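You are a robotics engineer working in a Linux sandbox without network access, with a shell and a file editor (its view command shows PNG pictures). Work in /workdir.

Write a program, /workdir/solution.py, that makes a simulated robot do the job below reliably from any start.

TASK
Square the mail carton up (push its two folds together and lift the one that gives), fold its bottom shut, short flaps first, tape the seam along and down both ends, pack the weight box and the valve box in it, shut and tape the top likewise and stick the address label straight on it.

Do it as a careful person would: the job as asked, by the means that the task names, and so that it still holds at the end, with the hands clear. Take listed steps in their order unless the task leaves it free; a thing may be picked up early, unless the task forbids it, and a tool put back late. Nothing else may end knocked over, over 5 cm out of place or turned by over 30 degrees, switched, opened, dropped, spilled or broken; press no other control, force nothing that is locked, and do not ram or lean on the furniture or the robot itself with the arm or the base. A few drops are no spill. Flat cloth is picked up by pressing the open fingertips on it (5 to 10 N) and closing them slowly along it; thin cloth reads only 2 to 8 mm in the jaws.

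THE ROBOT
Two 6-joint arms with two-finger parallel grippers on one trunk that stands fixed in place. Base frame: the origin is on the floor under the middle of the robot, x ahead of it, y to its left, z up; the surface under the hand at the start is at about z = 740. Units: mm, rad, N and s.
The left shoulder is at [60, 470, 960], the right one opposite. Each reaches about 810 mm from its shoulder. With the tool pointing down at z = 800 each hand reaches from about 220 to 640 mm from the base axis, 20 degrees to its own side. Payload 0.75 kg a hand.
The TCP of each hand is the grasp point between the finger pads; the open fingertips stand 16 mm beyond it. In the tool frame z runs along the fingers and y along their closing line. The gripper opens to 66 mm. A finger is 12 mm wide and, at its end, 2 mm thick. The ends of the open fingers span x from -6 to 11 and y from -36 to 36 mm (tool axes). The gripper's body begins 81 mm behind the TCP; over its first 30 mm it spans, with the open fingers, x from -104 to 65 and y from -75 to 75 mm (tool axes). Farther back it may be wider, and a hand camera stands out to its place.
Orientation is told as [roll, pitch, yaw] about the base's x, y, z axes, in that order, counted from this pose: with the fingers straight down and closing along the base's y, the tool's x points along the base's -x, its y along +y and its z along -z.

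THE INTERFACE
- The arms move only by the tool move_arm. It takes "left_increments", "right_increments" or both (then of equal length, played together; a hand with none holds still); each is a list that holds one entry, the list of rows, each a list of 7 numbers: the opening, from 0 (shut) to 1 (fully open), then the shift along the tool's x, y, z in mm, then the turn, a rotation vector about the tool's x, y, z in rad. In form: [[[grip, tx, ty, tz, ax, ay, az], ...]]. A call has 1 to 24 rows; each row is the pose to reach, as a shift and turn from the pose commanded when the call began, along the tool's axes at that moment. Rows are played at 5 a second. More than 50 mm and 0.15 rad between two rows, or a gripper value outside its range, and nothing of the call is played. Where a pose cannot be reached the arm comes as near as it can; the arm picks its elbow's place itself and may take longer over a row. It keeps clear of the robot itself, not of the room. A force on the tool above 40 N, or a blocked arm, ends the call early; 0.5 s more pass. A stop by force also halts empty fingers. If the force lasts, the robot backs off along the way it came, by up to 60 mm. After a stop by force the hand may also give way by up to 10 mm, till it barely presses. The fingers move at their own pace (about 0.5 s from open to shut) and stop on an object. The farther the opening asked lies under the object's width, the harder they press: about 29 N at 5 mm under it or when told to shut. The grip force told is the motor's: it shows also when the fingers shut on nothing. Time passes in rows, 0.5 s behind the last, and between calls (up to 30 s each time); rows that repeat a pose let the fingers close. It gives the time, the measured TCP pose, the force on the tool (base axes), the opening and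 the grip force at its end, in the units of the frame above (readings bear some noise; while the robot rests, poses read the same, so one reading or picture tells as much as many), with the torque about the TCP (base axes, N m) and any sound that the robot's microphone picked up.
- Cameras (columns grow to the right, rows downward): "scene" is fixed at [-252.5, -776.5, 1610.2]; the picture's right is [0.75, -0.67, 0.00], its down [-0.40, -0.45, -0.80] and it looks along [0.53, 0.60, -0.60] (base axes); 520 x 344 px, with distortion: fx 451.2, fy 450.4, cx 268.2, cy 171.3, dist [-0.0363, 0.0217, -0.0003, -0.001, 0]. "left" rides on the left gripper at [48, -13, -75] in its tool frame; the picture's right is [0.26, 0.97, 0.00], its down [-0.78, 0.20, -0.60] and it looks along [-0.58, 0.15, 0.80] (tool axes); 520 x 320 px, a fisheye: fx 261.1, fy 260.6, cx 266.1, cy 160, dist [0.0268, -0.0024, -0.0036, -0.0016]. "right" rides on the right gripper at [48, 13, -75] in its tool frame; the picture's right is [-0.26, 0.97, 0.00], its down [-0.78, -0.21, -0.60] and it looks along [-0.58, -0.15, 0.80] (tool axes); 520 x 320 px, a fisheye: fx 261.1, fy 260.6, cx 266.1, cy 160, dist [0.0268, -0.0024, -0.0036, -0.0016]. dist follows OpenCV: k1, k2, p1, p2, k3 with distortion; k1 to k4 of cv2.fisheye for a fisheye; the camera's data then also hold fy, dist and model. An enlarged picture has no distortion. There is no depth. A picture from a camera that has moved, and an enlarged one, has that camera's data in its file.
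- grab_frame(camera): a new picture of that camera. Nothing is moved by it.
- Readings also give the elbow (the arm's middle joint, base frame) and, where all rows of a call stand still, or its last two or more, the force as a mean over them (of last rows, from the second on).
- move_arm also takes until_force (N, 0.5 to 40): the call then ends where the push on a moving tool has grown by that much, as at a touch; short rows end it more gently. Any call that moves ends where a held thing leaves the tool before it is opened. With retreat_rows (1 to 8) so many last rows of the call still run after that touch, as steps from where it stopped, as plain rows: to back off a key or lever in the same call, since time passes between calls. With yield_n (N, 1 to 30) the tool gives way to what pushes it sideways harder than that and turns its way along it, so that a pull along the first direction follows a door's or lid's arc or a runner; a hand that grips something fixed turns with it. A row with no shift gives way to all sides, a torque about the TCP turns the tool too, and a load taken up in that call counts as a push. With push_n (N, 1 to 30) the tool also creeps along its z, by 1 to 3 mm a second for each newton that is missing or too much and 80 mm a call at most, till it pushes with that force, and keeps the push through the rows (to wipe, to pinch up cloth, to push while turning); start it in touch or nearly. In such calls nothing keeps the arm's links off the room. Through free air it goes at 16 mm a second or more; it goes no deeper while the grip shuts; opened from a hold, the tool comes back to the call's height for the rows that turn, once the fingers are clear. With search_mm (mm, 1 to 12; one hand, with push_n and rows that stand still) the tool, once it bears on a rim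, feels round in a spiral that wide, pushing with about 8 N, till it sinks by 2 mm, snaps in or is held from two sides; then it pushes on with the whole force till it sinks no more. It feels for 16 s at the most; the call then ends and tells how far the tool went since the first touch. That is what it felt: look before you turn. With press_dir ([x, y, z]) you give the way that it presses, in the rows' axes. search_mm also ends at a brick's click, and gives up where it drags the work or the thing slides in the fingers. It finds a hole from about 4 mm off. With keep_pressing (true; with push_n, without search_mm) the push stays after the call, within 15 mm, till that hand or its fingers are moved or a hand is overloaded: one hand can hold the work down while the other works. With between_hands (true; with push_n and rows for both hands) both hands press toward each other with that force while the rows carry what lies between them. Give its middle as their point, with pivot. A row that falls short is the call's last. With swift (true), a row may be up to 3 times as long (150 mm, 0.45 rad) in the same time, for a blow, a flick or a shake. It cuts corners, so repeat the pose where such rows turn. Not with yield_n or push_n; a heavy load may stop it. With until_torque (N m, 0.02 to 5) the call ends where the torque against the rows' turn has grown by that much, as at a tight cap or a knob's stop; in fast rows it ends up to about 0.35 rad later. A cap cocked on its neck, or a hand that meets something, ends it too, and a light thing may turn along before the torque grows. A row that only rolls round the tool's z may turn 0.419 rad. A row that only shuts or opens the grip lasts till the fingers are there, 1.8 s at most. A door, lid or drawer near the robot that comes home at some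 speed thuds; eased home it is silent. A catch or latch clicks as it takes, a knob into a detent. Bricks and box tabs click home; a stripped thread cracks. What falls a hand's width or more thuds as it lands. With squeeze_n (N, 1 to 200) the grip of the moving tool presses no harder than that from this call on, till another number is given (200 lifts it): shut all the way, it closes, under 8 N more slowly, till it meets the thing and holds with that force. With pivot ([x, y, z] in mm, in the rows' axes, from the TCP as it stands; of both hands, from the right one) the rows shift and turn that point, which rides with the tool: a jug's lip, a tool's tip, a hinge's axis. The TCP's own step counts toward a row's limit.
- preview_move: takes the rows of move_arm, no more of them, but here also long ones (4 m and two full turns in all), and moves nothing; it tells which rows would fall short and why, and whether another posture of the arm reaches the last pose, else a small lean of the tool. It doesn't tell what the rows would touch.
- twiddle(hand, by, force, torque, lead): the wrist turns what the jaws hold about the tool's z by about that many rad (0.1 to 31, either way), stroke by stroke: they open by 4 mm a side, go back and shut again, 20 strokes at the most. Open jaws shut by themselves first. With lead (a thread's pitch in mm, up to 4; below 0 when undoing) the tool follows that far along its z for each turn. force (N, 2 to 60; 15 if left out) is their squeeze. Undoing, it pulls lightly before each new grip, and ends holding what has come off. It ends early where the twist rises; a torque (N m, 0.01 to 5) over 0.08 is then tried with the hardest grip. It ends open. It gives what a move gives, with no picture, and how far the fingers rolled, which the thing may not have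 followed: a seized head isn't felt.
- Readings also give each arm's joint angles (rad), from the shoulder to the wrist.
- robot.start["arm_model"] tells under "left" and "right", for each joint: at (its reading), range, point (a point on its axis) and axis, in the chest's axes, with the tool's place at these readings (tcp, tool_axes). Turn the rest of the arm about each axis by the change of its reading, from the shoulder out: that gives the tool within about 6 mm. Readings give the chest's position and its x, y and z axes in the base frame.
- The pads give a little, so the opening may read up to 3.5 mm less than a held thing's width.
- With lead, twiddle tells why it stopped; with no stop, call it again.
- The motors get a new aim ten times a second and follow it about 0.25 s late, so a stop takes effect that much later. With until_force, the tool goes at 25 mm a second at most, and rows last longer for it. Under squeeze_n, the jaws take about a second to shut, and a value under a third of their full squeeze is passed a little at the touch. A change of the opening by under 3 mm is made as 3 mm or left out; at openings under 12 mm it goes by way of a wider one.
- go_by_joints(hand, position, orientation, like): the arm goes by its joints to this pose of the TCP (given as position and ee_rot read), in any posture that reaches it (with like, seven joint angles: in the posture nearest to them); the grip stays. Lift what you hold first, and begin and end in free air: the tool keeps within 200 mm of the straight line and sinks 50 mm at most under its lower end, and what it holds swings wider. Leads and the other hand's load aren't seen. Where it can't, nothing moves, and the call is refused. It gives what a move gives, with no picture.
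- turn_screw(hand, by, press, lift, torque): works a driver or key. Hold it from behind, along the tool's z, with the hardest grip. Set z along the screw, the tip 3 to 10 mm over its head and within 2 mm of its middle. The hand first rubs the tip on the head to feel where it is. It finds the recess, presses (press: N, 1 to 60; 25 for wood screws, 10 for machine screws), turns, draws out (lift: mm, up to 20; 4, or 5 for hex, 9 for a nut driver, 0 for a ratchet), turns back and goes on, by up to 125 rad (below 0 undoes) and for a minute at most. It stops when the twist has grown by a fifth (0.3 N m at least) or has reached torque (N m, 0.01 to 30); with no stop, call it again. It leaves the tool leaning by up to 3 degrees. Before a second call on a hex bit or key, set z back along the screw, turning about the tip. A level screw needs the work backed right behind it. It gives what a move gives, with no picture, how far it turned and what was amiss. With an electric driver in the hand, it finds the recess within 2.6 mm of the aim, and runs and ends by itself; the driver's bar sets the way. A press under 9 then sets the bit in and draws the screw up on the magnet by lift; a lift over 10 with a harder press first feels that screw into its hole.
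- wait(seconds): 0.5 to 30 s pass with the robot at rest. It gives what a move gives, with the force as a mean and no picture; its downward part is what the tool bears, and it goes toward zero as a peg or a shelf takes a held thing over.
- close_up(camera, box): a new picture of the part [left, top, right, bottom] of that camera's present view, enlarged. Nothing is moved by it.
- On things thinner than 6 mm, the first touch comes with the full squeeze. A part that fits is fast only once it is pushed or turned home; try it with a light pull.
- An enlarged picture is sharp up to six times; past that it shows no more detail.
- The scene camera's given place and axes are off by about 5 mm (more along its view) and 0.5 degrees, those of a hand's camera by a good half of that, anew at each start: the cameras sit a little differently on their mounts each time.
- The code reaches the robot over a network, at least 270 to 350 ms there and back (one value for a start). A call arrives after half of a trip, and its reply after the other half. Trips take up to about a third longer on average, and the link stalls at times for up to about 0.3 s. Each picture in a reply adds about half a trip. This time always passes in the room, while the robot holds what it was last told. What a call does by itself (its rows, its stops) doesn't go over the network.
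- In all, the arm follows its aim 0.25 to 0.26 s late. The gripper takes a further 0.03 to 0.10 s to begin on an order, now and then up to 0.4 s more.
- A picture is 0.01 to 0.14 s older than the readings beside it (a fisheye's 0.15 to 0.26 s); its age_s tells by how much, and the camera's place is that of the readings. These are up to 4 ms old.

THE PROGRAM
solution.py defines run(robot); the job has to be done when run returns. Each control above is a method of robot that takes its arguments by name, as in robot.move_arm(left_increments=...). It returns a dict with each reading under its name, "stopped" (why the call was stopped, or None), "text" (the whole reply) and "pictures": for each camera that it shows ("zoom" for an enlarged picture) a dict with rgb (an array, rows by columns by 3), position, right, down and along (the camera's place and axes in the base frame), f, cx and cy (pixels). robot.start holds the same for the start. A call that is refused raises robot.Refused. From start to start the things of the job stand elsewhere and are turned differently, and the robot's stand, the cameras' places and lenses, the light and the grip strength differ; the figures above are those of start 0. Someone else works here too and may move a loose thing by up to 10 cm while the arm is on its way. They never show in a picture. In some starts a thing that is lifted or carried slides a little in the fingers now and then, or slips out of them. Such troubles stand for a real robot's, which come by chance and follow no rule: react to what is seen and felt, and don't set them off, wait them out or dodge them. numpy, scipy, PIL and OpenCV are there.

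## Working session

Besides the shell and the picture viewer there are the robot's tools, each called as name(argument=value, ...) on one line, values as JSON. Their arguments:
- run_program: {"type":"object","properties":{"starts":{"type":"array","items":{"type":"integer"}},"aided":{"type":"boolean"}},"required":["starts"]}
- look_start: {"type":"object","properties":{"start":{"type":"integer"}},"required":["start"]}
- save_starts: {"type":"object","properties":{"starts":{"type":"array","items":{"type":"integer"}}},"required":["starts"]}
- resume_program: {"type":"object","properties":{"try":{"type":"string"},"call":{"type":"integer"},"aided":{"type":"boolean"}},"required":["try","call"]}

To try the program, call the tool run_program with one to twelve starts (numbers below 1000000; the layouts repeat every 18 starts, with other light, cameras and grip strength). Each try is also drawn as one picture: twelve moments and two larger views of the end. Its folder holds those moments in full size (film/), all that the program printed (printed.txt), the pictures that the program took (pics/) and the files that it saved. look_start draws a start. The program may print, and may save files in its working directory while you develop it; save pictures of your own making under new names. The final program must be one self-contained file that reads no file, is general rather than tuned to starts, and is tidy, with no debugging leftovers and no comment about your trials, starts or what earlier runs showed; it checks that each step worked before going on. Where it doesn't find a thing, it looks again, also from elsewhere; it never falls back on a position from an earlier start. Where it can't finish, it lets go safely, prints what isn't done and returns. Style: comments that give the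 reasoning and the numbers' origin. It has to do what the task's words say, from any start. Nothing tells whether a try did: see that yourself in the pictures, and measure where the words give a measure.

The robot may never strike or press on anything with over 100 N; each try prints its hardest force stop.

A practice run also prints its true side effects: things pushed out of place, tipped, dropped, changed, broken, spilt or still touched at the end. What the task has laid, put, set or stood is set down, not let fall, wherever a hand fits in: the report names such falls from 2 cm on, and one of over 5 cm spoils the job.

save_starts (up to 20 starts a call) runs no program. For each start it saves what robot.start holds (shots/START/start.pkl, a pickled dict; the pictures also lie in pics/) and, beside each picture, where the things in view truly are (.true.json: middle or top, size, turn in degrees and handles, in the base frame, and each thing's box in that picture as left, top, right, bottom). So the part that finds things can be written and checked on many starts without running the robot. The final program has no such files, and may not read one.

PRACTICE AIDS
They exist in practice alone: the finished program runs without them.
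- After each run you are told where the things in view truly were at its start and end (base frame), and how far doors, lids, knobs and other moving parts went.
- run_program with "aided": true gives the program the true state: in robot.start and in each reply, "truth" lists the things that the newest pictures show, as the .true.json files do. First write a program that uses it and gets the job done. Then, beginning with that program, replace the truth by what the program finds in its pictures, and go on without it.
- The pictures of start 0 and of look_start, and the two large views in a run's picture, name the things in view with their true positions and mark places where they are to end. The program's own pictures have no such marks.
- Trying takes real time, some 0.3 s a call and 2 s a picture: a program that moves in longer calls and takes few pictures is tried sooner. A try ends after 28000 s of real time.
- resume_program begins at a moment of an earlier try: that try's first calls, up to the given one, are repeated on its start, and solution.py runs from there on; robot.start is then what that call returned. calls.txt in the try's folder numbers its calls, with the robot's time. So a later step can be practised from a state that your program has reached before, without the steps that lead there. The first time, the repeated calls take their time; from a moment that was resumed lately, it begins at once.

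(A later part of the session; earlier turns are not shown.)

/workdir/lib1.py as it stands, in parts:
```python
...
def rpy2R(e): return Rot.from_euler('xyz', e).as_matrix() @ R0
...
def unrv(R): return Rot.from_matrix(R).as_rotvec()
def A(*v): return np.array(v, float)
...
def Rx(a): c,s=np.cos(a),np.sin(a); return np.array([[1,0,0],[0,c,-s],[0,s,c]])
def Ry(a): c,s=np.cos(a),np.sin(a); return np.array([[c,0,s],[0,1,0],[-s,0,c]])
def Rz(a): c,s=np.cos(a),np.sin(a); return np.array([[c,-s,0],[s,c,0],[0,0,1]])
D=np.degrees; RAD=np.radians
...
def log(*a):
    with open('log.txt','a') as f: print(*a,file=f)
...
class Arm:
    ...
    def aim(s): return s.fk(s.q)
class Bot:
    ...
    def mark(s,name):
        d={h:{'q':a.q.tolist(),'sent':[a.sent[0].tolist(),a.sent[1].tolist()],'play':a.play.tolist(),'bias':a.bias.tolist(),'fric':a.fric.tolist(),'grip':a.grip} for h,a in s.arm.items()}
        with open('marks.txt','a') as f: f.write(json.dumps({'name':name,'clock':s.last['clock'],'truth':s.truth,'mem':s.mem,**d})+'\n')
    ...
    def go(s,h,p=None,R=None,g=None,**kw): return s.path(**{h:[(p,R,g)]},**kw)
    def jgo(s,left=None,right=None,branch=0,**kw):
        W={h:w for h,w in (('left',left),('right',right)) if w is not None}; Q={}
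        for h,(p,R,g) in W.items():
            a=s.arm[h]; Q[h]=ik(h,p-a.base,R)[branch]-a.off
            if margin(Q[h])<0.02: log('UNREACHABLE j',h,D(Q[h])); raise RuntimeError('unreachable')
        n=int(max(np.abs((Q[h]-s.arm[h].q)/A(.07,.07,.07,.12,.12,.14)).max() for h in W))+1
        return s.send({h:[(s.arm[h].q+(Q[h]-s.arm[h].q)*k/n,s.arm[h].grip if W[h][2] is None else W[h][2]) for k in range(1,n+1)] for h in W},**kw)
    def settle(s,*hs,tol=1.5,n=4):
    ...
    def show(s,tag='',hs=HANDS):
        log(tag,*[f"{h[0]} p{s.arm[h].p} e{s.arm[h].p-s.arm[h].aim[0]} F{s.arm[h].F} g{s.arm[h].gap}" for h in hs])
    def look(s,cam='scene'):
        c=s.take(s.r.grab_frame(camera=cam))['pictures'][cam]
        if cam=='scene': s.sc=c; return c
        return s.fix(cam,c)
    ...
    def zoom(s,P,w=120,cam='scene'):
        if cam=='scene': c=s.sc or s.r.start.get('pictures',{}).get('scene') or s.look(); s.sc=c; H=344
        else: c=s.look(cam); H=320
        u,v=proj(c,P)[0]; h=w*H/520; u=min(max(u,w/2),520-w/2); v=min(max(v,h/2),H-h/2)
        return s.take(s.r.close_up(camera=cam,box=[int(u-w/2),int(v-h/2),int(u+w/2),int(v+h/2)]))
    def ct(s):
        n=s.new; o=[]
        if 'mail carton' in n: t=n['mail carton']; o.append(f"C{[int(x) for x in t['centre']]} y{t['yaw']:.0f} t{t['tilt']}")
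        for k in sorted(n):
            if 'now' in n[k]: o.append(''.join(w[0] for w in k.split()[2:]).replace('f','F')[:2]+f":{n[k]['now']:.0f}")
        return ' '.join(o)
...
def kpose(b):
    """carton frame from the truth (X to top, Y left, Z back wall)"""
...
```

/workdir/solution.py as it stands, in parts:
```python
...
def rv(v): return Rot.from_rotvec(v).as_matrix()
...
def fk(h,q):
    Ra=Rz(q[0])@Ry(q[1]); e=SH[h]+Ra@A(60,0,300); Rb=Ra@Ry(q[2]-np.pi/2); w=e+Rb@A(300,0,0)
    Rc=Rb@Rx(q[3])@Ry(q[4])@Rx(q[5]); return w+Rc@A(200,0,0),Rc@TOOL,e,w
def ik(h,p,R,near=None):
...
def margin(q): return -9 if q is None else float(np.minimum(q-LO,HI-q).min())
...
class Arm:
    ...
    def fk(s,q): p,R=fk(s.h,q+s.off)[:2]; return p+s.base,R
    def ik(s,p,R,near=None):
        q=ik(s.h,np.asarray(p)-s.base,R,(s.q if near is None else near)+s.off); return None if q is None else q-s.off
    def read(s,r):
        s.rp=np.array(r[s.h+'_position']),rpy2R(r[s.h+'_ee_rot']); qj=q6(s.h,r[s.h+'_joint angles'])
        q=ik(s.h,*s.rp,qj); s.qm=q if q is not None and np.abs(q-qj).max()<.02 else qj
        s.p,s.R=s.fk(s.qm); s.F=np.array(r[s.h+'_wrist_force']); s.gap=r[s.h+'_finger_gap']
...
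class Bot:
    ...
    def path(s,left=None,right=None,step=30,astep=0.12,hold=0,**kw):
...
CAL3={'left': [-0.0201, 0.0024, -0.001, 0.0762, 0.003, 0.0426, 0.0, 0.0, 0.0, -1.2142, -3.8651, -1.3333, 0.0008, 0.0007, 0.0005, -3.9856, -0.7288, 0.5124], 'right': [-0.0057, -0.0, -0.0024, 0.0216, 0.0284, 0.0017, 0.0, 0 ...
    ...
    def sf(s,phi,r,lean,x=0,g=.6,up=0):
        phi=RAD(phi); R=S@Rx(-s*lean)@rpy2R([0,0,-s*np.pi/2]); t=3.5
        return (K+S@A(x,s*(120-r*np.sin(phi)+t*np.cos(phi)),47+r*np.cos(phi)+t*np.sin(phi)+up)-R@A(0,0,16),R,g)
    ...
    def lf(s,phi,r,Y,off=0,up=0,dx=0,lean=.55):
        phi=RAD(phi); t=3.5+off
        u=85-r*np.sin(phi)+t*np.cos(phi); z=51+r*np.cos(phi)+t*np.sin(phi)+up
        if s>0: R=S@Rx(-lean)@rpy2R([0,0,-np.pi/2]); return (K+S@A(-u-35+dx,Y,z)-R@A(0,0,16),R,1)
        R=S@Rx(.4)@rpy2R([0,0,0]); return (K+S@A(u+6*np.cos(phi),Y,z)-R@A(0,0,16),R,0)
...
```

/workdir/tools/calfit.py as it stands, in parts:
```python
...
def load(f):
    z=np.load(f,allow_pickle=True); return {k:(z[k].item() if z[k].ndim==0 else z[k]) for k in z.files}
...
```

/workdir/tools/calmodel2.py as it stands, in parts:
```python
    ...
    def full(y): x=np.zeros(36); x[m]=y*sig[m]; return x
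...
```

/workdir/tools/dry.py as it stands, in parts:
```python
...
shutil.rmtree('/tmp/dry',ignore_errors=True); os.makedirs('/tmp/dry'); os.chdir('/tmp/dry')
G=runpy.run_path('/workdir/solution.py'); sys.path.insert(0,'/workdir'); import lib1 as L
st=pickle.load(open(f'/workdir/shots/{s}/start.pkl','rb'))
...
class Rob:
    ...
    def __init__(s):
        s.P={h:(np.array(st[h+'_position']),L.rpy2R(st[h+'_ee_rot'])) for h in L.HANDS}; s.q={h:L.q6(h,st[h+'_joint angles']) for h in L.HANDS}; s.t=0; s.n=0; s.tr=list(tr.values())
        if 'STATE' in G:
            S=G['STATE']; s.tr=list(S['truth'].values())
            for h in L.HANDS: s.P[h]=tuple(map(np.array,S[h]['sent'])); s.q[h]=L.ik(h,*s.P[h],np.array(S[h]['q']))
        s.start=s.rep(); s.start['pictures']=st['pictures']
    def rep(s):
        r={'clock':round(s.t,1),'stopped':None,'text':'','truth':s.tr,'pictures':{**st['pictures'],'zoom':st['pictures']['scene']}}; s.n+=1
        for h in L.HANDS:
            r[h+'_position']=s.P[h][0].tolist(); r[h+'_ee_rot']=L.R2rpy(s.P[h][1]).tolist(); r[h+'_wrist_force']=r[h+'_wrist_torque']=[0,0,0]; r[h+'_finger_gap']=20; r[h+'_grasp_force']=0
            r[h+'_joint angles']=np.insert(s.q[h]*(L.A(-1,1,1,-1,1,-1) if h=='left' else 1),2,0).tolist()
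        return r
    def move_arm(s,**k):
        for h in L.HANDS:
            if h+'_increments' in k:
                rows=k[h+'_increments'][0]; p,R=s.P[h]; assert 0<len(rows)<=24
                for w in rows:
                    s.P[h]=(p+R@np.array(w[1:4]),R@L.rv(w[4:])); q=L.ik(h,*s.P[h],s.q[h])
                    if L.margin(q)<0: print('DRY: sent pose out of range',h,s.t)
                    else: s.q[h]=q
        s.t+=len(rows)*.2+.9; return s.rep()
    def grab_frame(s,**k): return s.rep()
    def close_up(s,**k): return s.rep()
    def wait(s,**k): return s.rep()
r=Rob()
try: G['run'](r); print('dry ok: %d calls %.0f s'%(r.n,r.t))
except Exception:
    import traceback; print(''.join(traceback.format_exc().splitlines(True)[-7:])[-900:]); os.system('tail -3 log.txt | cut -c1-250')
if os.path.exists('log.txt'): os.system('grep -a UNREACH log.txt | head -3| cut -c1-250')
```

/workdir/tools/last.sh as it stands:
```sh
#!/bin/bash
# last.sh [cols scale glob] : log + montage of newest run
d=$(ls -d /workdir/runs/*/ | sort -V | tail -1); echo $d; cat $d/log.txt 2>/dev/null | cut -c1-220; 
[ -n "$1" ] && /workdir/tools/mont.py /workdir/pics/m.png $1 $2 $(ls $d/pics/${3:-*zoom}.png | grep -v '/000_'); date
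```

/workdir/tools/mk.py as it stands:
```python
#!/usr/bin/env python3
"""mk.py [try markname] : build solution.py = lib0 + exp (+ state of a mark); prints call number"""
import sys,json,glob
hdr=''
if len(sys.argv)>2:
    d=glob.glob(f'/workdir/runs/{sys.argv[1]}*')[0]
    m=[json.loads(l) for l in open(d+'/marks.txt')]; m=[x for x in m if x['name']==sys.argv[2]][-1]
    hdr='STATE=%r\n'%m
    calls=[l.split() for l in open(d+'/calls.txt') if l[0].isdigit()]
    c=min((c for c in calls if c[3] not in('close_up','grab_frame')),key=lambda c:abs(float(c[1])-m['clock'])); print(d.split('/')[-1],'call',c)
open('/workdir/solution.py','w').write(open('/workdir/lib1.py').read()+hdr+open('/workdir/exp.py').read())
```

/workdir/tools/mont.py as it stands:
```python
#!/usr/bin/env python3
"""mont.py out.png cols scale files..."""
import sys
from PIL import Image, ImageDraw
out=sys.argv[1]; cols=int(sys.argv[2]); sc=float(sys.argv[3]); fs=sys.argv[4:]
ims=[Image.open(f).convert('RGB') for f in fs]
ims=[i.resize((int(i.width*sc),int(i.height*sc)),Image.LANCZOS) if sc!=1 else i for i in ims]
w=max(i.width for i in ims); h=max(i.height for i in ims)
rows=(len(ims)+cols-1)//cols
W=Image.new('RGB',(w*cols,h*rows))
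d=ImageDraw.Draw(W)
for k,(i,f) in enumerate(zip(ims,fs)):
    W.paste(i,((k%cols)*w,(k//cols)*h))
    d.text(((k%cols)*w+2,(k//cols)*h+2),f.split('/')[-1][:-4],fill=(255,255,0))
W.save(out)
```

```bash
cd /workdir && tools/last.sh 2 1
```

```text
/workdir/runs/031_start3/
over 202.7 K [ 423.  -111.5  876.3] [-0.  -0.   2.2]  t90 bb:0 bt:1 bw:92 Fb:-1 Ft:-0 lb:146 lt:0 lw:88 rb:93 rt:-0 rw:88
STOPPED 204.6 stopped in row 5 (left hand): the force on the tool passed its limit at 40 N (the readings are from after the stop) (hand on the other arm); the commanded pose 
left free 204.6 K [429.1 -65.5 876.3] [0.  0.  3.1] t90 bb:0 bt:1 bw:92 Fb:-1 Ft:-0 lb:109 lt:0 lw:88 rb:73 rt:-0 rw:88
ready 210.3 K [360.8 -48.  876.3] [-0.  -0.  16.9] t90 bb:0 bt:1 bw:92 Fb:-2 Ft:0 lb:93 lt:0 lw:88 rb:73 rt:-0 rw:88
0 211.8 K [360.8 -48.  876.3] [-0.  -0.  16.9] t90 bb:0 bt:1 bw:92 Fb:-2 Ft:0 lb:93 lt:0 lw:88 rb:73 rt:-0 rw:88
15 213.3 K [360.8 -48.2 876.3] [-0. -0. 17.] t90 bb:0 bt:1 bw:92 Fb:-0 Ft:0 lb:86 lt:0 lw:88 rb:73 rt:-0 rw:88
30 214.9 K [373.1 -46.8 876.3] [-0.  -0.  15.6] t90 bb:0 bt:1 bw:92 Fb:1 Ft:0 lb:85 lt:0 lw:88 rb:73 rt:-0 rw:88
45 216.3 K [384.  -44.  876.3] [-0. -0. 14.] t90 bb:0 bt:1 bw:92 Fb:1 Ft:0 lb:85 lt:0 lw:88 rb:73 rt:-0 rw:88
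60 217.8 K [395.  -41.5 876.3] [-0.  -0.  12.2] t90 bb:0 bt:1 bw:92 Fb:2 Ft:0 lb:85 lt:0 lw:88 rb:73 rt:-0 rw:88
75 219.3 K [401.  -39.5 876.3] [-0.  -0.  10.8] t90 bb:0 bt:1 bw:92 Fb:2 Ft:0 lb:85 lt:0 lw:88 rb:73 rt:-0 rw:88
90 220.8 K [401.5 -40.  876.3] [-0.  -0.  11.1] t90 bb:0 bt:1 bw:92 Fb:2 Ft:-0 lb:85 lt:0 lw:88 rb:73 rt:-0 rw:88
pressed 221.8 K [401.5 -40.2 876.3] [-0. -0. 11.] t90 bb:0 bt:1 bw:92 Fb:2 Ft:-0 lb:85 lt:0 lw:88 rb:73 rt:-0 rw:88
 l p[347.  -63.7 959.1] e[-1.5 -2.2 19.6] F[ 1.7 -1.9 19.4] g66.1 r p[ 432.4 -214.4  946.8] e[ 5.1 -7.3  6.3] F[ 0.2  0.  -0.5] g0.0
ready 234.7 K [401.5 -40.5 876.3] [-0.  -0.  11.1] t90 bb:0 bt:1 bw:92 Fb:2 Ft:-0 lb:85 lt:0 lw:88 rb:73 rt:-0 rw:88
0 236.2 K [401.5 -40.5 876.3] [-0.  -0.  11.1] t90 bb:0 bt:1 bw:92 Fb:2 Ft:-0 lb:85 lt:0 lw:88 rb:73 rt:-0 rw:88
15 237.7 K [401.5 -40.5 876.3] [-0.  -0.  11.1] t90 bb:0 bt:1 bw:92 Fb:2 Ft:-0 lb:85 lt:0 lw:88 rb:73 rt:-0 rw:88
30 239.2 K [401.5 -40.5 876.3] [-0.  -0.  11.1] t90 bb:0 bt:1 bw:92 Fb:2 Ft:-0 lb:85 lt:0 lw:88 rb:73 rt:-0 rw:88
45 240.6 K [401.5 -40.5 876.3] [-0.  -0.  11.1] t90 bb:0 bt:1 bw:92 Fb:2 Ft:-0 lb:85 lt:0 lw:88 rb:73 rt:-0 rw:88
60 242.1 K [401.5 -40.5 876.3] [-0.  -0.  11.1] t90 bb:0 bt:1 bw:92 Fb:3 Ft:-0 lb:85 lt:0 lw:88 rb:73 rt:-0 rw:88
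75 243.5 K [401.5 -40.5 876.3] [-0.  -0.  11.1] t90 bb:0 bt:1 bw:92 Fb:3 Ft:-0 lb:85 lt:0 lw:88 rb:73 rt:-0 rw:88
90 245.0 K [401.5 -40.5 876.3] [-0.  -0.  11.1] t90 bb:0 bt:1 bw:92 Fb:3 Ft:-0 lb:85 lt:0 lw:88 rb:73 rt:-0 rw:88
pressed 246.1 K [401.5 -40.5 876.3] [-0.  -0.  11.1] t90 bb:0 bt:1 bw:92 Fb:3 Ft:-0 lb:85 lt:0 lw:88 rb:73 rt:-0 rw:88
 l p[347.4 -63.9 959.2] e[-1.1 -2.4 19.8] F[ 1.5 -2.3 18.8] g66.1 r p[ 426.5 -215.5  942.8] e[ 1.2 -7.1  2.2] F[1.7 0.7 4.3] g0.0
straddle 249.0 K [440.5 -47.  876.6] [-0.   0.1 22.5] t90 bb:0 bt:4 bw:92 Fb:13 Ft:-1 lb:85 lt:-0 lw:88 rb:72 rt:0 rw:88
 l p[392.4 -84.  957.2] e[-13.8 -10.9  19.7] F[-4.4 -5.7 15.9] g66.1 r p[ 426.4 -215.4  942.7] e[ 1.1 -7.   2.1] F[ 1.8 -0.2  3.3] g0.0
right off 251.2 K [440.5 -47.  876.3] [-0.  -0.  22.5] t90 bb:0 bt:4 bw:92 Fb:13 Ft:-1 lb:85 lt:-0 lw:88 rb:72 rt:0 rw:88
 l p[392.4 -84.  956.8] e[-13.8 -10.9  19.3] F[-4.1 -6.4 18. ] g66.1 r p[ 426.5 -243.7 1029.1] e[ 2.1 -5.4  3.6] F[-0.8  0.2 -5.6] g0.0
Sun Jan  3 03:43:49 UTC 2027
```

View /workdir/pics/m.png

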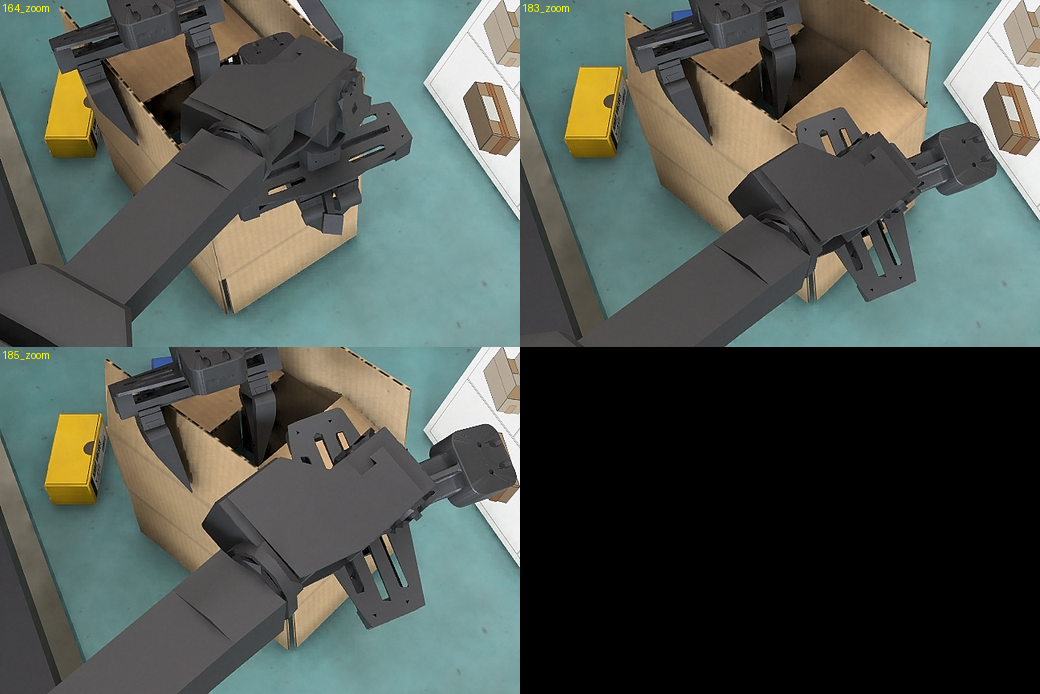

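```bash
cd /workdir
python3 - <<'E'
s=open('tools/dry.py').read()
s=s.replace("import lib1 as L","import lib1 as L; sys.path.insert(0,'/workdir/tools'); import hand as HD")
old=s[s.index("    def move_arm"):s.index("    def grab_frame")]
new='''    def move_arm(s,**k):
        P0=dict(s.P); N=max(len(k[h+'_increments'][0]) for h in L.HANDS if h+'_increments' in k); assert 0<N<=24; worst=(1e9,)
        for i in range(N):
            for h in L.HANDS:
                if h+'_increments' in k:
                    w=k[h+'_increments'][0][i]; p,R=P0[h]; s.g[h]=w[0]
                    s.P[h]=(p+R@np.array(w[1:4]),R@L.rv(w[4:])); q=L.ik(h,*s.P[h],s.q[h])
                    if L.margin(q)<0: print('DRY: sent pose out of range',h,s.t)
                    else: s.q[h]=q
            if np.linalg.norm(s.P['left'][0]-s.P['right'][0])<330:
                T={h:(lambda x:(x[0]+np.array(L.CAL3[h][9:12]),x[1],s.g[h]))(L.fk(h,s.q[h]+np.array(L.CAL3[h][:6]))) for h in L.HANDS}
                worst=min(worst,HD.gap(T['left'],T['right']))
        if worst[0]<20:
            import traceback; print('DRY: hands near',worst,[f.lineno for f in traceback.extract_stack() if f.filename.endswith('solution.py')][:2])
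        s.t+=N*.2+.9; return s.rep()
'''
s=s.replace(old,new).replace("s.t=0; s.n=0;","s.t=0; s.n=0; s.g={'left':1,'right':1};")
open('tools/dry.py','w').write(s)
E
tools/dry.py
cat > tools/layouts.py <<'E'
import json,numpy as np,cv2,glob
def things(s):
    tr={}
    for c in ('left','right','scene'): tr.update({t['name']:t for t in json.load(open(f'/workdir/shots/{s}/pics/000_{c}.true.json'))['things']})
    return tr
def rect(c,sz,yaw,off=(0,0)):
    a=np.radians(yaw); R=np.array([[np.cos(a),-np.sin(a)],[np.sin(a),np.cos(a)]]); return np.array([np.array(c[:2])+R@(np.array([i*sz[0]/2,j*sz[1]/2])+off) for i,j in((1,1),(1,-1),(-1,-1),(-1,1))])
if __name__=='__main__':
    ims=[]
    for s in range(18):
        im=np.full((270,440,3),255,np.uint8); f=lambda P:np.int32([(180-p[1]/3,300-p[0]/3) for p in P]); tr=things(s)
        for x in range(200,900,100): cv2.line(im,(0,300-x//3),(440,300-x//3),(225,225,225))
        for y in range(-700,600,100): cv2.line(im,(180-y//3,0),(180-y//3,270),(225,225,225) if y else (150,150,150))
        for k,col in (('mail carton',(60,120,180)),('weight box',(255,0,0)),('valve box',(0,200,230)),('label feeder',(60,60,60)),('address label',(200,0,200)),('red tape gun',(0,0,255)),('leaflet',(0,160,0))):
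            if k in tr:
                t=tr[k]; cv2.polylines(im,[f(rect(t['centre'],(410,274),t['yaw'],(85,0)) if k=='mail carton' else rect(t['centre'],t['size'],t['yaw']))],True,col,2)
        for k,t in tr.items():
            if 'carton' not in k and k not in('weight box','valve box','label feeder','address label','red tape gun','leaflet'): print(s,k,t.get('centre'),t.get('size'))
        cv2.polylines(im,[f(rect((370,-140),(177,247),0))],True,(0,0,0),1); cv2.putText(im,str(s),(5,20),0,.7,(0,0,0),2); cv2.rectangle(im,(0,0),(439,269),(0,0,0)); ims.append(im)
    cv2.imwrite('/workdir/pics/m.png',np.vstack([np.hstack(ims[i:i+3]) for i in range(0,18,3)]))
E
python3 tools/layouts.py
```

```text
DRY: hands near (-15, 'housing', 'housing') [226, 159]
DRY: hands near (-15, 'housing', 'housing') [227, 159]
dry ok: 37 calls 54 s
```

View /workdir/pics/m.png

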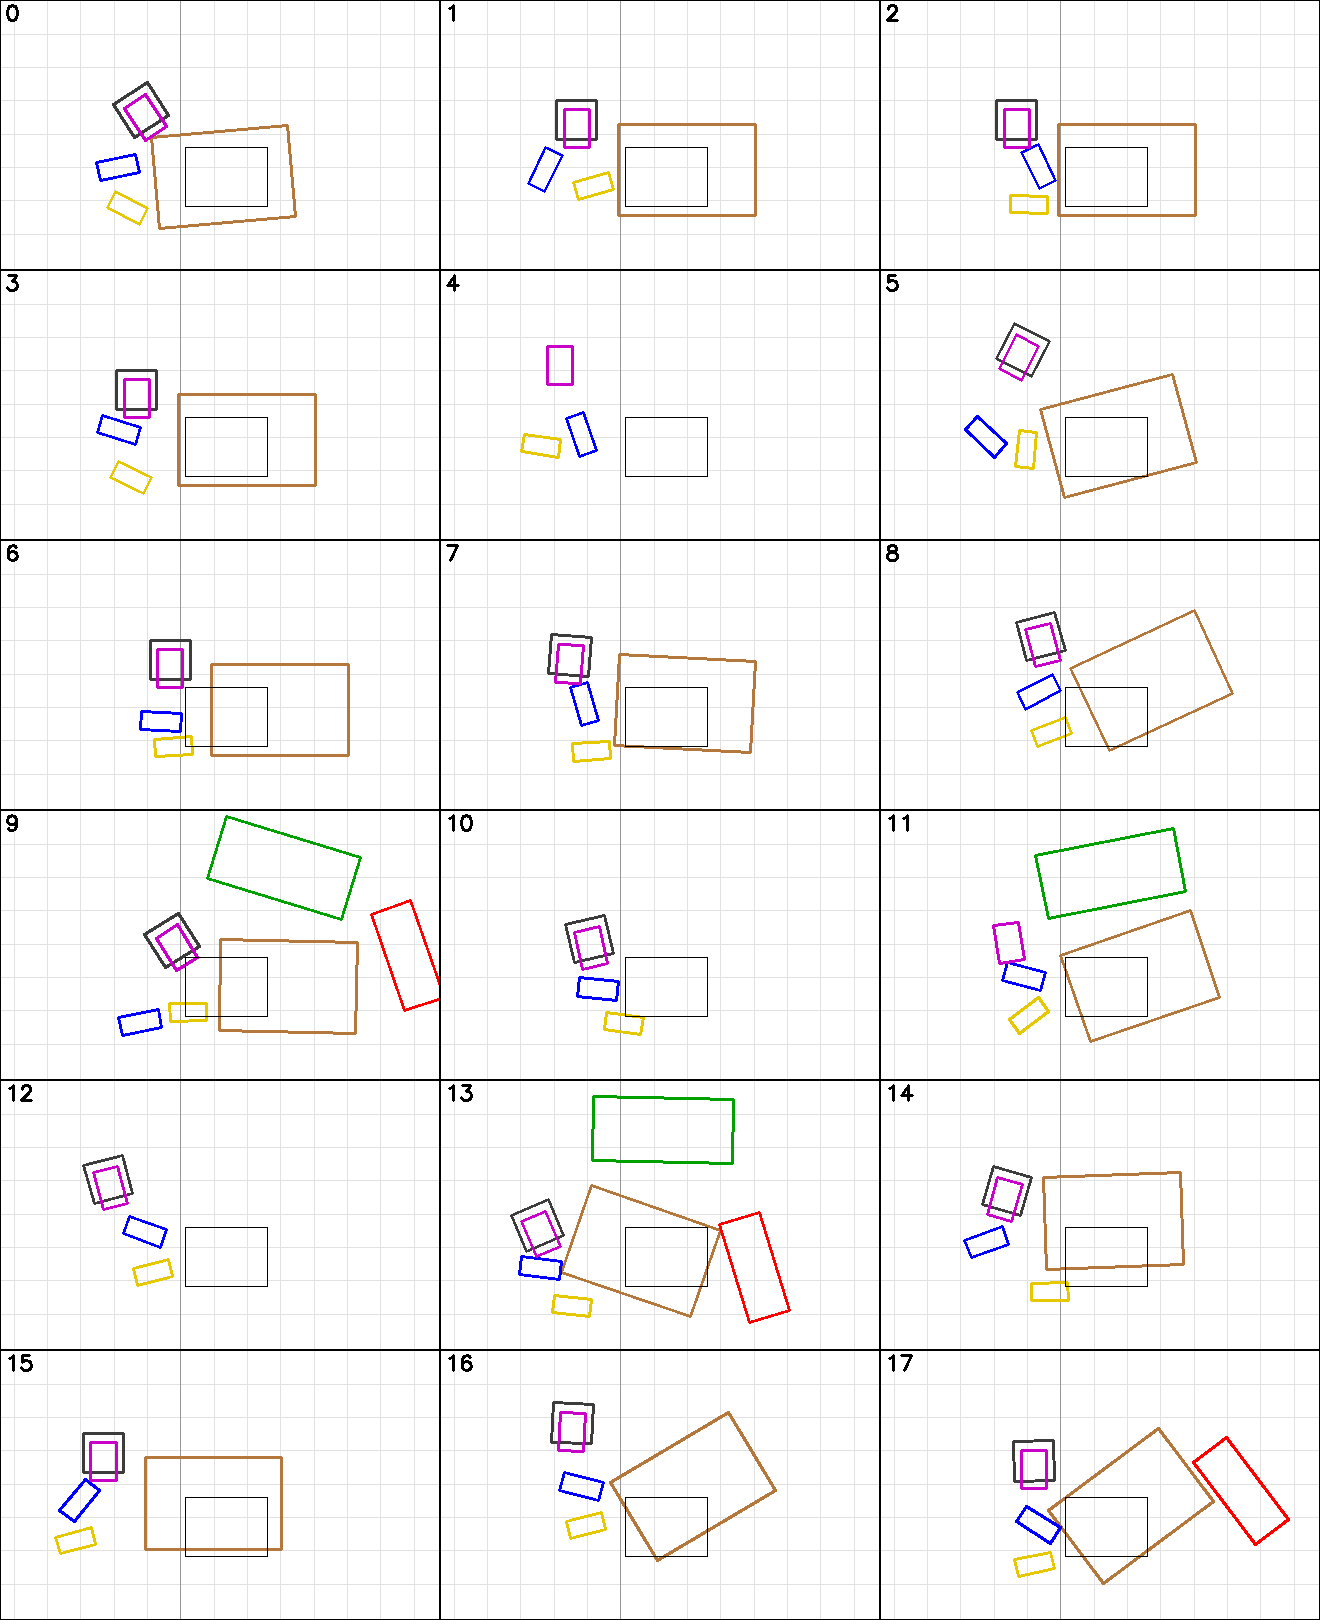

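```bash
cd /workdir && cat > steps.py <<'E'
TIP=A(0,0,16); SIDE={'left':1,'right':-1}
def cat(*L): return {h:sum((l[h] for l in L),[]) for h in L[0]}
class Stop(Exception): pass
def need(ok):
    if not ok: raise Stop()
def st(b,tag):
    K,RK=kpose(b); y=RK[:,1]; log(tag,b.last['clock'],'K',K,'yaw %.1f'%D(np.arctan2(-y[0],y[1])),'X',RK[:,0].round(2).tolist(),b.ct().split(' t',1)[-1][2:])
def stand(b):
    b.look(); K,RK=kpose(b); y=RK[:,1]; return K,Rz(np.arctan2(-y[0],y[1]))
def hands(K,RK,d,u=A(0,0,1),at=A(0,0,20),g=.9):
    o={}
    for h,s in SIDE.items():
        z=A(0,-s,0); x=-u; R=RK@np.column_stack([x,np.cross(z,x),z])
        o[h]=[(K+RK@(at+A(0,s*(123.5+d),0))-R@TIP,R,g)]
    return o
def short(K,S,s,phi,r,lean,x=0,g=.6,off=0,up=0):
    phi=RAD(phi); R=S@Rx(-s*lean)@rpy2R([0,0,-s*np.pi/2]); t=3.5+off
    return (K+S@A(x,s*(120-r*np.sin(phi)+t*np.cos(phi)),47+r*np.cos(phi)+t*np.sin(phi)+up)-R@TIP,R,g)
def long(K,S,s,phi,r,Y,off=0,up=0,dx=0,lean=.55):
    phi=RAD(phi); t=3.5+off
    u=85-r*np.sin(phi)+t*np.cos(phi); z=51+r*np.cos(phi)+t*np.sin(phi)+up
    if s>0: R=S@Rx(-lean)@rpy2R([0,0,-np.pi/2]); return (K+S@A(-u-35+dx,Y,z)-R@TIP,R,1)
    R=S@Rx(.4)@rpy2R([0,0,0]); return (K+S@A(u+6*np.cos(phi),Y,z)-R@TIP,R,0)
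def shut(b):
    K,S=stand(b); sf=lambda *a,**k:short(K,S,*a,**k); lf=lambda *a,**k:long(K,S,*a,**k)
    need(b.path(left=[sf(1,0,55,.9,-30,0,25)],right=[sf(-1,0,55,.9,off=25)])); b.settle()
    need(b.path(left=[sf(1,p,r,.85,-30,0) for p,r in ((0,55),(20,52),(45,45),(70,34),(90,24),(108,20))],
                right=[sf(-1,p,50,l) for p,l in ((0,.9),(20,.85),(45,.75),(70,.65),(90,.55),(110,.45))],step=8)); st(b,'short'); b.show()
    need(b.path(right=[sf(-1,p,55,l) for p,l in ((125,.38),(140,.28),(160,.22))],step=6,hold=12)); st(b,'over'); b.show()
    need(b.path(right=[sf(-1,135,50,.3),sf(-1,100,50,.35),sf(-1,80,50,.4),sf(-1,80,50,.4,g=0,up=100)])); st(b,'right free')
    K,S=stand(b)
    need(b.jgo(right=lf(-1,0,65,-40,20,50))); need(b.path(right=[lf(-1,0,65,-40,15)])); b.settle('right')
    need(b.path(right=[lf(-1,p,62,-40) for p in range(0,91,15)]+[lf(-1,90,62,-60,up=-6)],step=7)); st(b,'back'); b.show(); b.zoom(K+A(0,0,50),200)
    K,S=stand(b)
    need(b.path(left=[sf(1,60,30,.85,-30,0,up=10),sf(1,0,65,.85,-30,0,off=45),sf(1,0,65,.85,-140,1,off=45),lf(1,0,65,60,18,lean=.7)])); b.settle('left'); st(b,'ready')
    need(b.path(left=[lf(1,p,62,60) for p in range(0,91,15)],step=7)); st(b,'front')
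    K,S=stand(b)
    need(b.path(left=[lf(1,90,62,60,up=1),lf(1,90,62,40,up=1,dx=58),lf(1,90,62,40,up=-7,dx=58)],step=8)); st(b,'straddle'); b.show()
    need(b.path(right=[lf(-1,90,62,-100,up=80)])); st(b,'right off'); b.show(); b.zoom(K+A(0,0,50),200)
E
sed -i "s#+hdr+open#+open('/workdir/steps.py').read()+hdr+open#" tools/mk.py
cat > exp.py <<'E'
def run(robot):
    b=Bot(robot,CAL3); b.look(); K,RK=kpose(b); RK=Rz(unrv(RK)[2])
    b.go('right',b.Rt.aim[0]+A(0,-60,20))
    w=hands(K+A(0,0,120),RK,20); b.jgo(**{h:w[h][0] for h in w})
    b.path(**hands(K,RK,12),step=20); b.settle(); d=-6
    b.path(**hands(K,RK,d),step=5)
    b.path(**hands(K+A(0,0,30),RK,d),step=10)
    K2=A(375,-160,740+136); R2=Rz(RAD(22))@Ry(np.pi/2)
    b.path(**cat(*[hands(K+(K2-K)*t+A(0,0,30+25*np.sin(np.pi*t)),Rz(unrv(RK)[2]*(1-t)+RAD(22)*t)@Ry(np.pi/2*t),d) for t in np.linspace(0,1,17)[1:]])); b.look(); st(b,'turned')
    b.path(**hands(K2,R2,d),step=8)
    b.path(**hands(K2,R2,25),step=8); st(b,'released'); b.mark('up')
    shut(b); b.mark('shut')
E
tools/mk.py 024 free && tools/dry.py
```

```text
024_start3 call ['86', '156.3', 's', 'wait']
 l p[ 394.4 -114.3  892. ] e[0.5 1.7 8.7] F[0 0 0] g20 r p[ 443.6 -296.5  893.7] e[-1.3 -1.8  1.9] F[0 0 0] g20
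ready 66.2 K [ 422.7 -228.2  828.6] yaw -0.6 X [1.0, -0.01, -0.0] bb:0 bt:0 bw:93 Fb:0 Ft:0 lb:0 lt:0 lw:87 rb:-0 rt:-0 rw:87
UNREACHABLE left [ 326.3 -158.8  950.5] [  0.  -31.5 -90.6] None [-62.   62.   13.  -18.7  76.6  24.8]
UNREACHABLE left [ 326.3 -158.8  950.5] [  0.  -31.5 -90.6] None [-62.   62.   13.  -18.7  76.6  24.8]
  File "/workdir/solution.py", line 253, in shut
    need(b.path(left=[lf(1,p,62,60) for p in range(0,91,15)],step=7)); st(b,'front')
         ~~~~~~^^^^^^^^^^^^^^^^^^^^^^^^^^^^^^^^^^^^^^^^^^^^^^^^^^^^^
  File "/workdir/solution.py", line 155, in path
    log('UNREACHABLE',h,pp,D(R2rpy(RR)),None if q2 is None else D(q2),D(q[h])); raise RuntimeError('unreachable')
                                                                                ^^^^^^^^^^^^^^^^^^^^^^^^^^^^^^^^^
RuntimeError: unreachable
```

```bash
cd /workdir && python3 - <<'E'
s=open('steps.py').read()
s=s.replace("def stand(b):\n","def stand(b):\n    if hasattr(b.r,'tr'): return A(*b.mem['K'][:3]),Rz(b.mem['K'][3])\n")
open('steps.py','w').write(s)
s=open('exp.py').read()
s=s.replace("R2=Rz(RAD(22))@Ry(np.pi/2)","R2=Rz(RAD(22))@Ry(np.pi/2); b.mem['K']=[*K2.tolist(),.384]")
open('exp.py','w').write(s)
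E
tools/mk.py 024 free && tools/dry.py
```

```text
024_start3 call ['86', '156.3', 's', 'wait']
dry ok: 40 calls 76 s
```

resume_program(try="024_start3", call=86, aided=true)

```text
start 3: the program ran to its end; ended at 228 s after 33 calls; force stops 0; side effects: none; picture: runs/032_start3/film.png
truly, at the start (base frame, mm): mail carton middle [390.0, -115.0, 742.0], turned -90.0 degrees; weight box middle [420.0, 183.0, 758.0], turned -107.0 degrees; mail carton inside top [345.0, -115.0, 828.0], turned -90.0 degrees; valve box middle [277.0, 147.0, 760.0], turned 64.0 degrees; address label middle [515.0, 130.0, 815.0], turned -90.0 degrees; mail carton left bottom flap middle [300.0, -80.0, 749.0], turned to 0.0 degrees (shut 90.0, open 0.0); label feeder middle [541.0, 130.0, 777.0], turned -90.0 degrees; mail carton front bottom flap middle [296.0, -115.0, 742.0], turned to 0.0 degrees (shut 90.0, open 0.0); mail carton left wall middle [390.0, -80.0, 749.0], turned to 2.0 degrees (shut 90.0, open 0.0); mail carton back bottom flap middle [296.0, -285.0, 752.0], turned to 0.0 degrees (shut 90.0, open 0.0); mail carton left top flap middle [480.0, -80.0, 749.0], turned to 0.0 degrees (shut 90.0, open 0.0); mail carton back wall middle [390.0, -285.0, 752.0], turned to 178.0 degrees (shut 90.0, open 0.0); mail carton front top flap middle [484.0, -115.0, 742.0], turned to 0.0 degrees (shut 90.0, open 0.0); mail carton back top flap middle [484.0, -285.0, 752.0], turned to 0.0 degrees (shut 90.0, open 0.0)
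truly, at the end (base frame, mm): mail carton middle [238.0, -309.0, 876.0], turned -66.0 degrees; weight box middle [420.0, 183.0, 758.0], turned -107.0 degrees; mail carton inside top [317.0, -274.0, 921.0], turned -66.0 degrees; valve box middle [277.0, 147.0, 760.0], turned 64.0 degrees; address label middle [515.0, 130.0, 815.0], turned -90.0 degrees; mail carton back bottom flap middle [398.0, -244.0, 970.0], turned to 1.4 degrees (shut 90.0, open 0.0); mail carton left bottom flap middle [276.0, -184.0, 961.0], turned to 28.1 degrees (shut 90.0, open 0.0); mail carton left wall middle [269.0, -165.0, 876.0], turned to 87.9 degrees (shut 90.0, open 0.0); mail carton back wall middle [399.0, -244.0, 876.0], turned to 92.1 degrees (shut 90.0, open 0.0); mail carton right bottom flap middle [352.0, -349.0, 933.0], turned to 76.8 degrees (shut 90.0, open 0.0); mail carton left top flap middle [269.0, -165.0, 787.0], turned to 0.0 degrees (shut 90.0, open 0.0); mail carton back top flap middle [399.0, -244.0, 783.0], turned to -0.9 degrees (shut 90.0, open 0.0); mail carton right wall middle [368.0, -388.0, 876.0], turned to 87.9 degrees (shut 90.0, open 0.0); mail carton front bottom flap middle [238.0, -309.0, 970.0], turned to 0.1 degrees (shut 90.0, open 0.0); mail carton front top flap middle [238.0, -309.0, 783.0], turned to 1.0 degrees (shut 90.0, open 0.0); mail carton right top flap middle [368.0, -388.0, 787.0], turned to -0.0 degrees (shut 90.0, open 0.0)
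truly, parts that move: mail carton left bottom flap turns from 90 (shut) to 0 (open) degrees: 0 at the start, 0 to 55.3 on the way, 28.1 at the end; mail carton front bottom flap turns from 90 (shut) to 0 (open) degrees: 0 at the start, 0 to 0.1 on the way, 0.1 at the end; mail carton left wall turns from 90 (shut) to 0 (open) degrees: 2 at the start, 2 to 90.4 on the way, 87.9 at the end; mail carton back bottom flap turns from 90 (shut) to 0 (open) degrees: 0 at the start, 0 to 1.4 on the way, 1.4 at the end; mail carton left top flap turns from 90 (shut) to 0 (open) degrees: 0 at the start, 0 to 0 on the way, 0 at the end; mail carton back wall turns from 90 (shut) to 0 (open) degrees: 178 at the start, 89.6 to 178 on the way, 92.1 at the end; mail carton front top flap turns from 90 (shut) to 0 (open) degrees: 0 at the start, -0.2 to 1 on the way, 1 at the end; mail carton back top flap turns from 90 (shut) to 0 (open) degrees: 0 at the start, -0.9 to 1.3 on the way, -0.9 at the end
```

```bash
cd /workdir && tools/last.sh 2 1
```

```text
/workdir/runs/032_start3/
turned 174.5 K [ 378.6 -163.8  904.5] yaw 21.0 X [-0.01, -0.0, -1.0]  bb:0 bt:0 bw:90 Fb:0 Ft:0 lb:0 lt:0 lw:90 rb:-0 rt:-0 rw:90
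released 178.3 K [ 377.  -161.5  876.3] yaw 21.2 X [0.0, 0.0, -1.0]  bb:0 bt:1 bw:90 Fb:0 Ft:-0 lb:0 lt:0 lw:90 rb:-0 rt:-0 rw:90
short 188.0 K [ 375.6 -160.2  876.3] yaw 22.0 X [0.0, -0.0, -1.0]  bb:0 bt:1 bw:90 Fb:0 Ft:0 lb:55 lt:0 lw:90 rb:113 rt:-0 rw:90
 l p[304.8 -72.4 956. ] e[-0.5 -4.9 25.3] F[ 3.1 -6.5  7.6] g0.0 r p[ 401.7 -232.2  926.3] e[-2.8  0.9  2.7] F[1.7 1.9 6.8] g39.9
over 193.3 K [ 404.5 -236.5  876.3] yaw 23.5 X [0.0, 0.0, -1.0]  bb:0 bt:1 bw:92 Fb:0 Ft:0 lb:28 lt:0 lw:88 rb:105 rt:-0 rw:88
 l p[303.8 -70.4 952.5] e[-1.5 -2.9 21.8] F[ 2.2 -2.6  0. ] g0.0 r p[ 410.2 -254.3  887.8] e[-2.8 -0.3 -0.3] F[1.5 1.3 4.4] g39.9
right free 195.5 K [ 404.5 -236.8  876.3] yaw 23.4 X [0.0, 0.0, -1.0]  bb:0 bt:1 bw:92 Fb:0 Ft:0 lb:28 lt:0 lw:88 rb:77 rt:-0 rw:88
back 210.3 K [ 319.3 -276.   876.3] yaw 23.6 X [0.0, -0.0, -1.0]  bb:1 bt:-1 bw:92 Fb:0 Ft:1 lb:28 lt:0 lw:88 rb:77 rt:-0 rw:88
 l p[303.8 -70.2 952.3] e[-1.5 -2.8 21.6] F[ 1.7 -3.1  1.1] g0.0 r p[ 420.6 -214.   943. ] e[-0.5 -1.3  3.7] F[0.  2.  2.9] g0.0
ready 217.7 K [ 319.1 -276.   876.3] yaw 23.7 X [0.0, -0.0, -1.0]  bb:1 bt:-1 bw:92 Fb:0 Ft:1 lb:28 lt:0 lw:88 rb:77 rt:-0 rw:88
front 222.8 K [ 319.1 -276.   876.3] yaw 23.7 X [0.0, -0.0, -1.0]  bb:1 bt:-1 bw:92 Fb:0 Ft:1 lb:28 lt:0 lw:88 rb:77 rt:-0 rw:88
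straddle 225.7 K [ 319.1 -276.   876.3] yaw 23.7 X [0.0, -0.0, -1.0]  bb:1 bt:-1 bw:92 Fb:0 Ft:1 lb:28 lt:0 lw:88 rb:77 rt:-0 rw:88
 l p[ 356.4 -116.   938.5] e[-0.5 -0.9  1.3] F[ 1.1 -2.2  4.3] g65.8 r p[ 420.8 -215.   941.3] e[-0.3 -2.2  2.1] F[-0.2  0.2  2.3] g0.0
right off 227.4 K [ 318.5 -276.5  876.3] yaw 23.3 X [0.0, 0.0, -1.0]  bb:1 bt:-1 bw:92 Fb:0 Ft:1 lb:28 lt:0 lw:88 rb:77 rt:-0 rw:88
 l p[ 356.4 -116.   937.8] e[-0.5 -0.9  0.6] F[ 1.  -2.3  3.7] g65.8 r p[ 435.9 -252.5 1027.7] e[-0.2 -2.6  2.5] F[-1.2  0.5 -5.1] g0.0
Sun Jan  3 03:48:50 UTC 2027
```

View /workdir/pics/m.png

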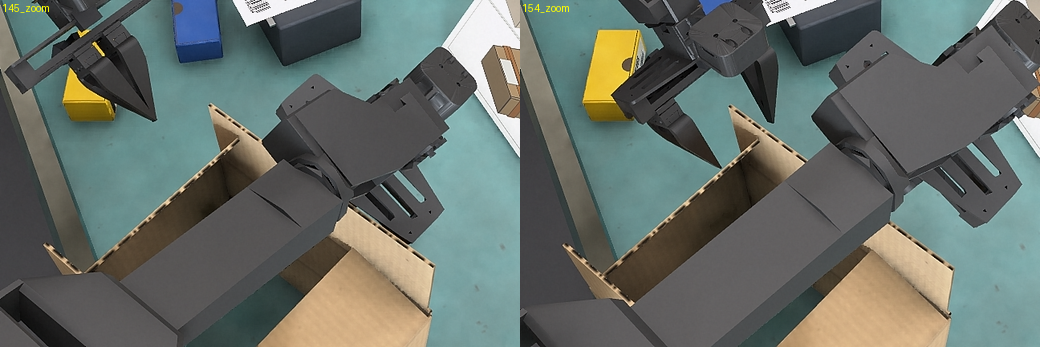

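```bash
cd /workdir && tail -34 runs/032_start3/calls.txt | tr '\n' ';'; python3 -c "
import json
for l in open('runs/032_start3/marks.txt'):
    d=json.loads(l); print(d['name'],d['left']['bias'],d['right']['bias'])"
cat > exp.py <<'E'
def run(robot):
    b=Bot(robot,CAL3); K,S=stand(b); sf=lambda *a,**k:short(K,S,*a,**k)
    def sh(t): b.show(t); log('   dq',(b.L.qm-b.L.q)*1000,'bias',b.L.bias*1000,'play',b.L.play,'q',D(b.L.q),'sent-read',b.L.sent[0]-b.L.rp[0])
    sh('up')
    b.path(left=[sf(1,0,55,.9,-30,0,25)],right=[sf(-1,0,55,.9,off=25)]); sh('there'); log(b.last['text'][:300])
    for i in range(4): b.settle(n=1); sh('settle')
    b.path(left=[sf(1,p,r,.85,-30,0) for p,r in ((0,55),(20,52))],right=[sf(-1,p,50,l) for p,l in ((0,.9),(20,.85))],step=8); sh('20');log(b.last['text'][:300])
    b.path(left=[sf(1,p,r,.85,-30,0) for p,r in ((45,45),(70,34))],right=[sf(-1,p,50,l) for p,l in ((45,.75),(70,.65))],step=8); sh('70');log(b.last['text'][:300]); st(b,'70')
    b.zoom(K+A(0,0,50),200)
E
tools/mk.py 032 up
```

```text
86 156.3 s wait;87 156.8 s grab_frame;88 158.5 s move_arm;89 162.4 s move_arm;90 164.7 s move_arm;91 165.7 s move_arm;92 166.8 s move_arm;93 168.5 s move_arm;94 170.2 s move_arm;95 174.5 s move_arm;96 174.8 s grab_frame;97 176.6 s move_arm;98 178.3 s move_arm;99 182.3 s move_arm;100 183.3 s move_arm;101 188.0 s move_arm;102 193.3 s move_arm;103 195.5 s move_arm;104 199.0 s move_arm;105 200.3 s move_arm;106 201.4 s move_arm;107 202.5 s move_arm;108 203.6 s move_arm;109 204.6 s move_arm;110 210.3 s move_arm;111 210.7 s close_up;112 214.4 s move_arm;113 215.5 s move_arm;114 216.6 s move_arm;115 217.7 s move_arm;116 222.8 s move_arm;117 225.7 s move_arm;118 227.4 s move_arm;119 227.7 s close_up;up [-0.00610643739832374, 0.019979891311595367, 0.00239837887508394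, 0.0013783874984220899, -0.0010192318691781398, -0.0029038463637396264] [-0.007877636302939594, -0.001023177068264503, 0.0015594432348540865, -0.006633019544342587, 0.009684865306712876, 0.005806422726687718]
shut [-0.002219453774010883, 0.02035752477119952, 0.009762246150091802, -0.01174374391604416, -0.002683993692441154, 0.004338655873541575] [-0.00406550438372279, -0.00038921944393727247, 0.003937930881750963, -0.0015419075849843122, 0.008943835530751433, -0.0020587020741594207]
032_start3 call ['98', '178.3', 's', 'move_arm']
```

```bash
cd /workdir && sed -i "s/hasattr(b.r,'tr')/type(b.r).__name__=='Rob'/" steps.py && tools/mk.py 032 up && tools/dry.py
```

```text
032_start3 call ['98', '178.3', 's', 'move_arm']
dry ok: 9 calls 13 s
```

resume_program(try="032_start3", call=98, aided=true)

```text
start 3: the program ran to its end; ended at 191 s after 8 calls; force stops 0; side effects: mo carton left bottom is still touched; mo carton right bottom is still touched; picture: runs/033_start3/film.png
truly, at the start (base frame, mm): mail carton middle [390.0, -115.0, 742.0], turned -90.0 degrees; weight box middle [420.0, 183.0, 758.0], turned -107.0 degrees; mail carton inside top [345.0, -115.0, 828.0], turned -90.0 degrees; valve box middle [277.0, 147.0, 760.0], turned 64.0 degrees; address label middle [515.0, 130.0, 815.0], turned -90.0 degrees; mail carton left bottom flap middle [300.0, -80.0, 749.0], turned to 0.0 degrees (shut 90.0, open 0.0); label feeder middle [541.0, 130.0, 777.0], turned -90.0 degrees; mail carton front bottom flap middle [296.0, -115.0, 742.0], turned to 0.0 degrees (shut 90.0, open 0.0); mail carton left wall middle [390.0, -80.0, 749.0], turned to 2.0 degrees (shut 90.0, open 0.0); mail carton back bottom flap middle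 [296.0, -285.0, 752.0], turned to 0.0 degrees (shut 90.0, open 0.0); mail carton left top flap middle [480.0, -80.0, 749.0], turned to 0.0 degrees (shut 90.0, open 0.0); mail carton back wall middle [390.0, -285.0, 752.0], turned to 178.0 degrees (shut 90.0, open 0.0); mail carton front top flap middle [484.0, -115.0, 742.0], turned to 0.0 degrees (shut 90.0, open 0.0); mail carton back top flap middle [484.0, -285.0, 752.0], turned to 0.0 degrees (shut 90.0, open 0.0)
truly, at the end (base frame, mm): mail carton middle [296.0, -193.0, 876.0], turned -68.0 degrees; weight box middle [420.0, 183.0, 758.0], turned -107.0 degrees; mail carton inside top [377.0, -161.0, 921.0], turned -68.0 degrees; valve box middle [277.0, 147.0, 760.0], turned 64.0 degrees; address label middle [515.0, 130.0, 815.0], turned -90.0 degrees; mail carton right bottom flap middle [408.0, -239.0, 944.0], turned to 61.9 degrees (shut 90.0, open 0.0); mail carton left bottom flap middle [345.0, -83.0, 945.0], turned to 60.2 degrees (shut 90.0, open 0.0); mail carton right wall middle [422.0, -274.0, 876.0], turned to 89.4 degrees (shut 90.0, open 0.0); mail carton left wall middle [332.0, -48.0, 876.0], turned to 89.4 degrees (shut 90.0, open 0.0); mail carton front bottom flap middle [296.0, -193.0, 970.0], turned to 0.1 degrees (shut 90.0, open 0.0); mail carton back bottom flap middle [458.0, -130.0, 970.0], turned to 0.0 degrees (shut 90.0, open 0.0); mail carton back wall middle [458.0, -130.0, 876.0], turned to 90.6 degrees (shut 90.0, open 0.0); mail carton right top flap middle [422.0, -275.0, 787.0], turned to -0.0 degrees (shut 90.0, open 0.0); mail carton left top flap middle [332.0, -48.0, 787.0], turned to 0.0 degrees (shut 90.0, open 0.0); mail carton front top flap middle [296.0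, -193.0, 783.0], turned to -0.1 degrees (shut 90.0, open 0.0); mail carton back top flap middle [457.0, -130.0, 783.0], turned to 1.2 degrees (shut 90.0, open 0.0)
truly, parts that move: mail carton left bottom flap turns from 90 (shut) to 0 (open) degrees: 0 at the start, 0 to 60.2 on the way, 60.2 at the end; mail carton front bottom flap turns from 90 (shut) to 0 (open) degrees: 0 at the start, 0 to 0.1 on the way, 0.1 at the end; mail carton left wall turns from 90 (shut) to 0 (open) degrees: 2 at the start, 2 to 90.4 on the way, 89.4 at the end; mail carton back bottom flap turns from 90 (shut) to 0 (open) degrees: 0 at the start, 0 to 0 on the way, 0 at the end; mail carton left top flap turns from 90 (shut) to 0 (open) degrees: 0 at the start, 0 to 0 on the way, 0 at the end; mail carton back wall turns from 90 (shut) to 0 (open) degrees: 178 at the start, 89.6 to 178 on the way, 90.6 at the end; mail carton front top flap turns from 90 (shut) to 0 (open) degrees: 0 at the start, -0.2 to 0 on the way, -0.1 at the end; mail carton back top flap turns from 90 (shut) to 0 (open) degrees: 0 at the start, 0 to 1.3 on the way, 1.2 at the end
```

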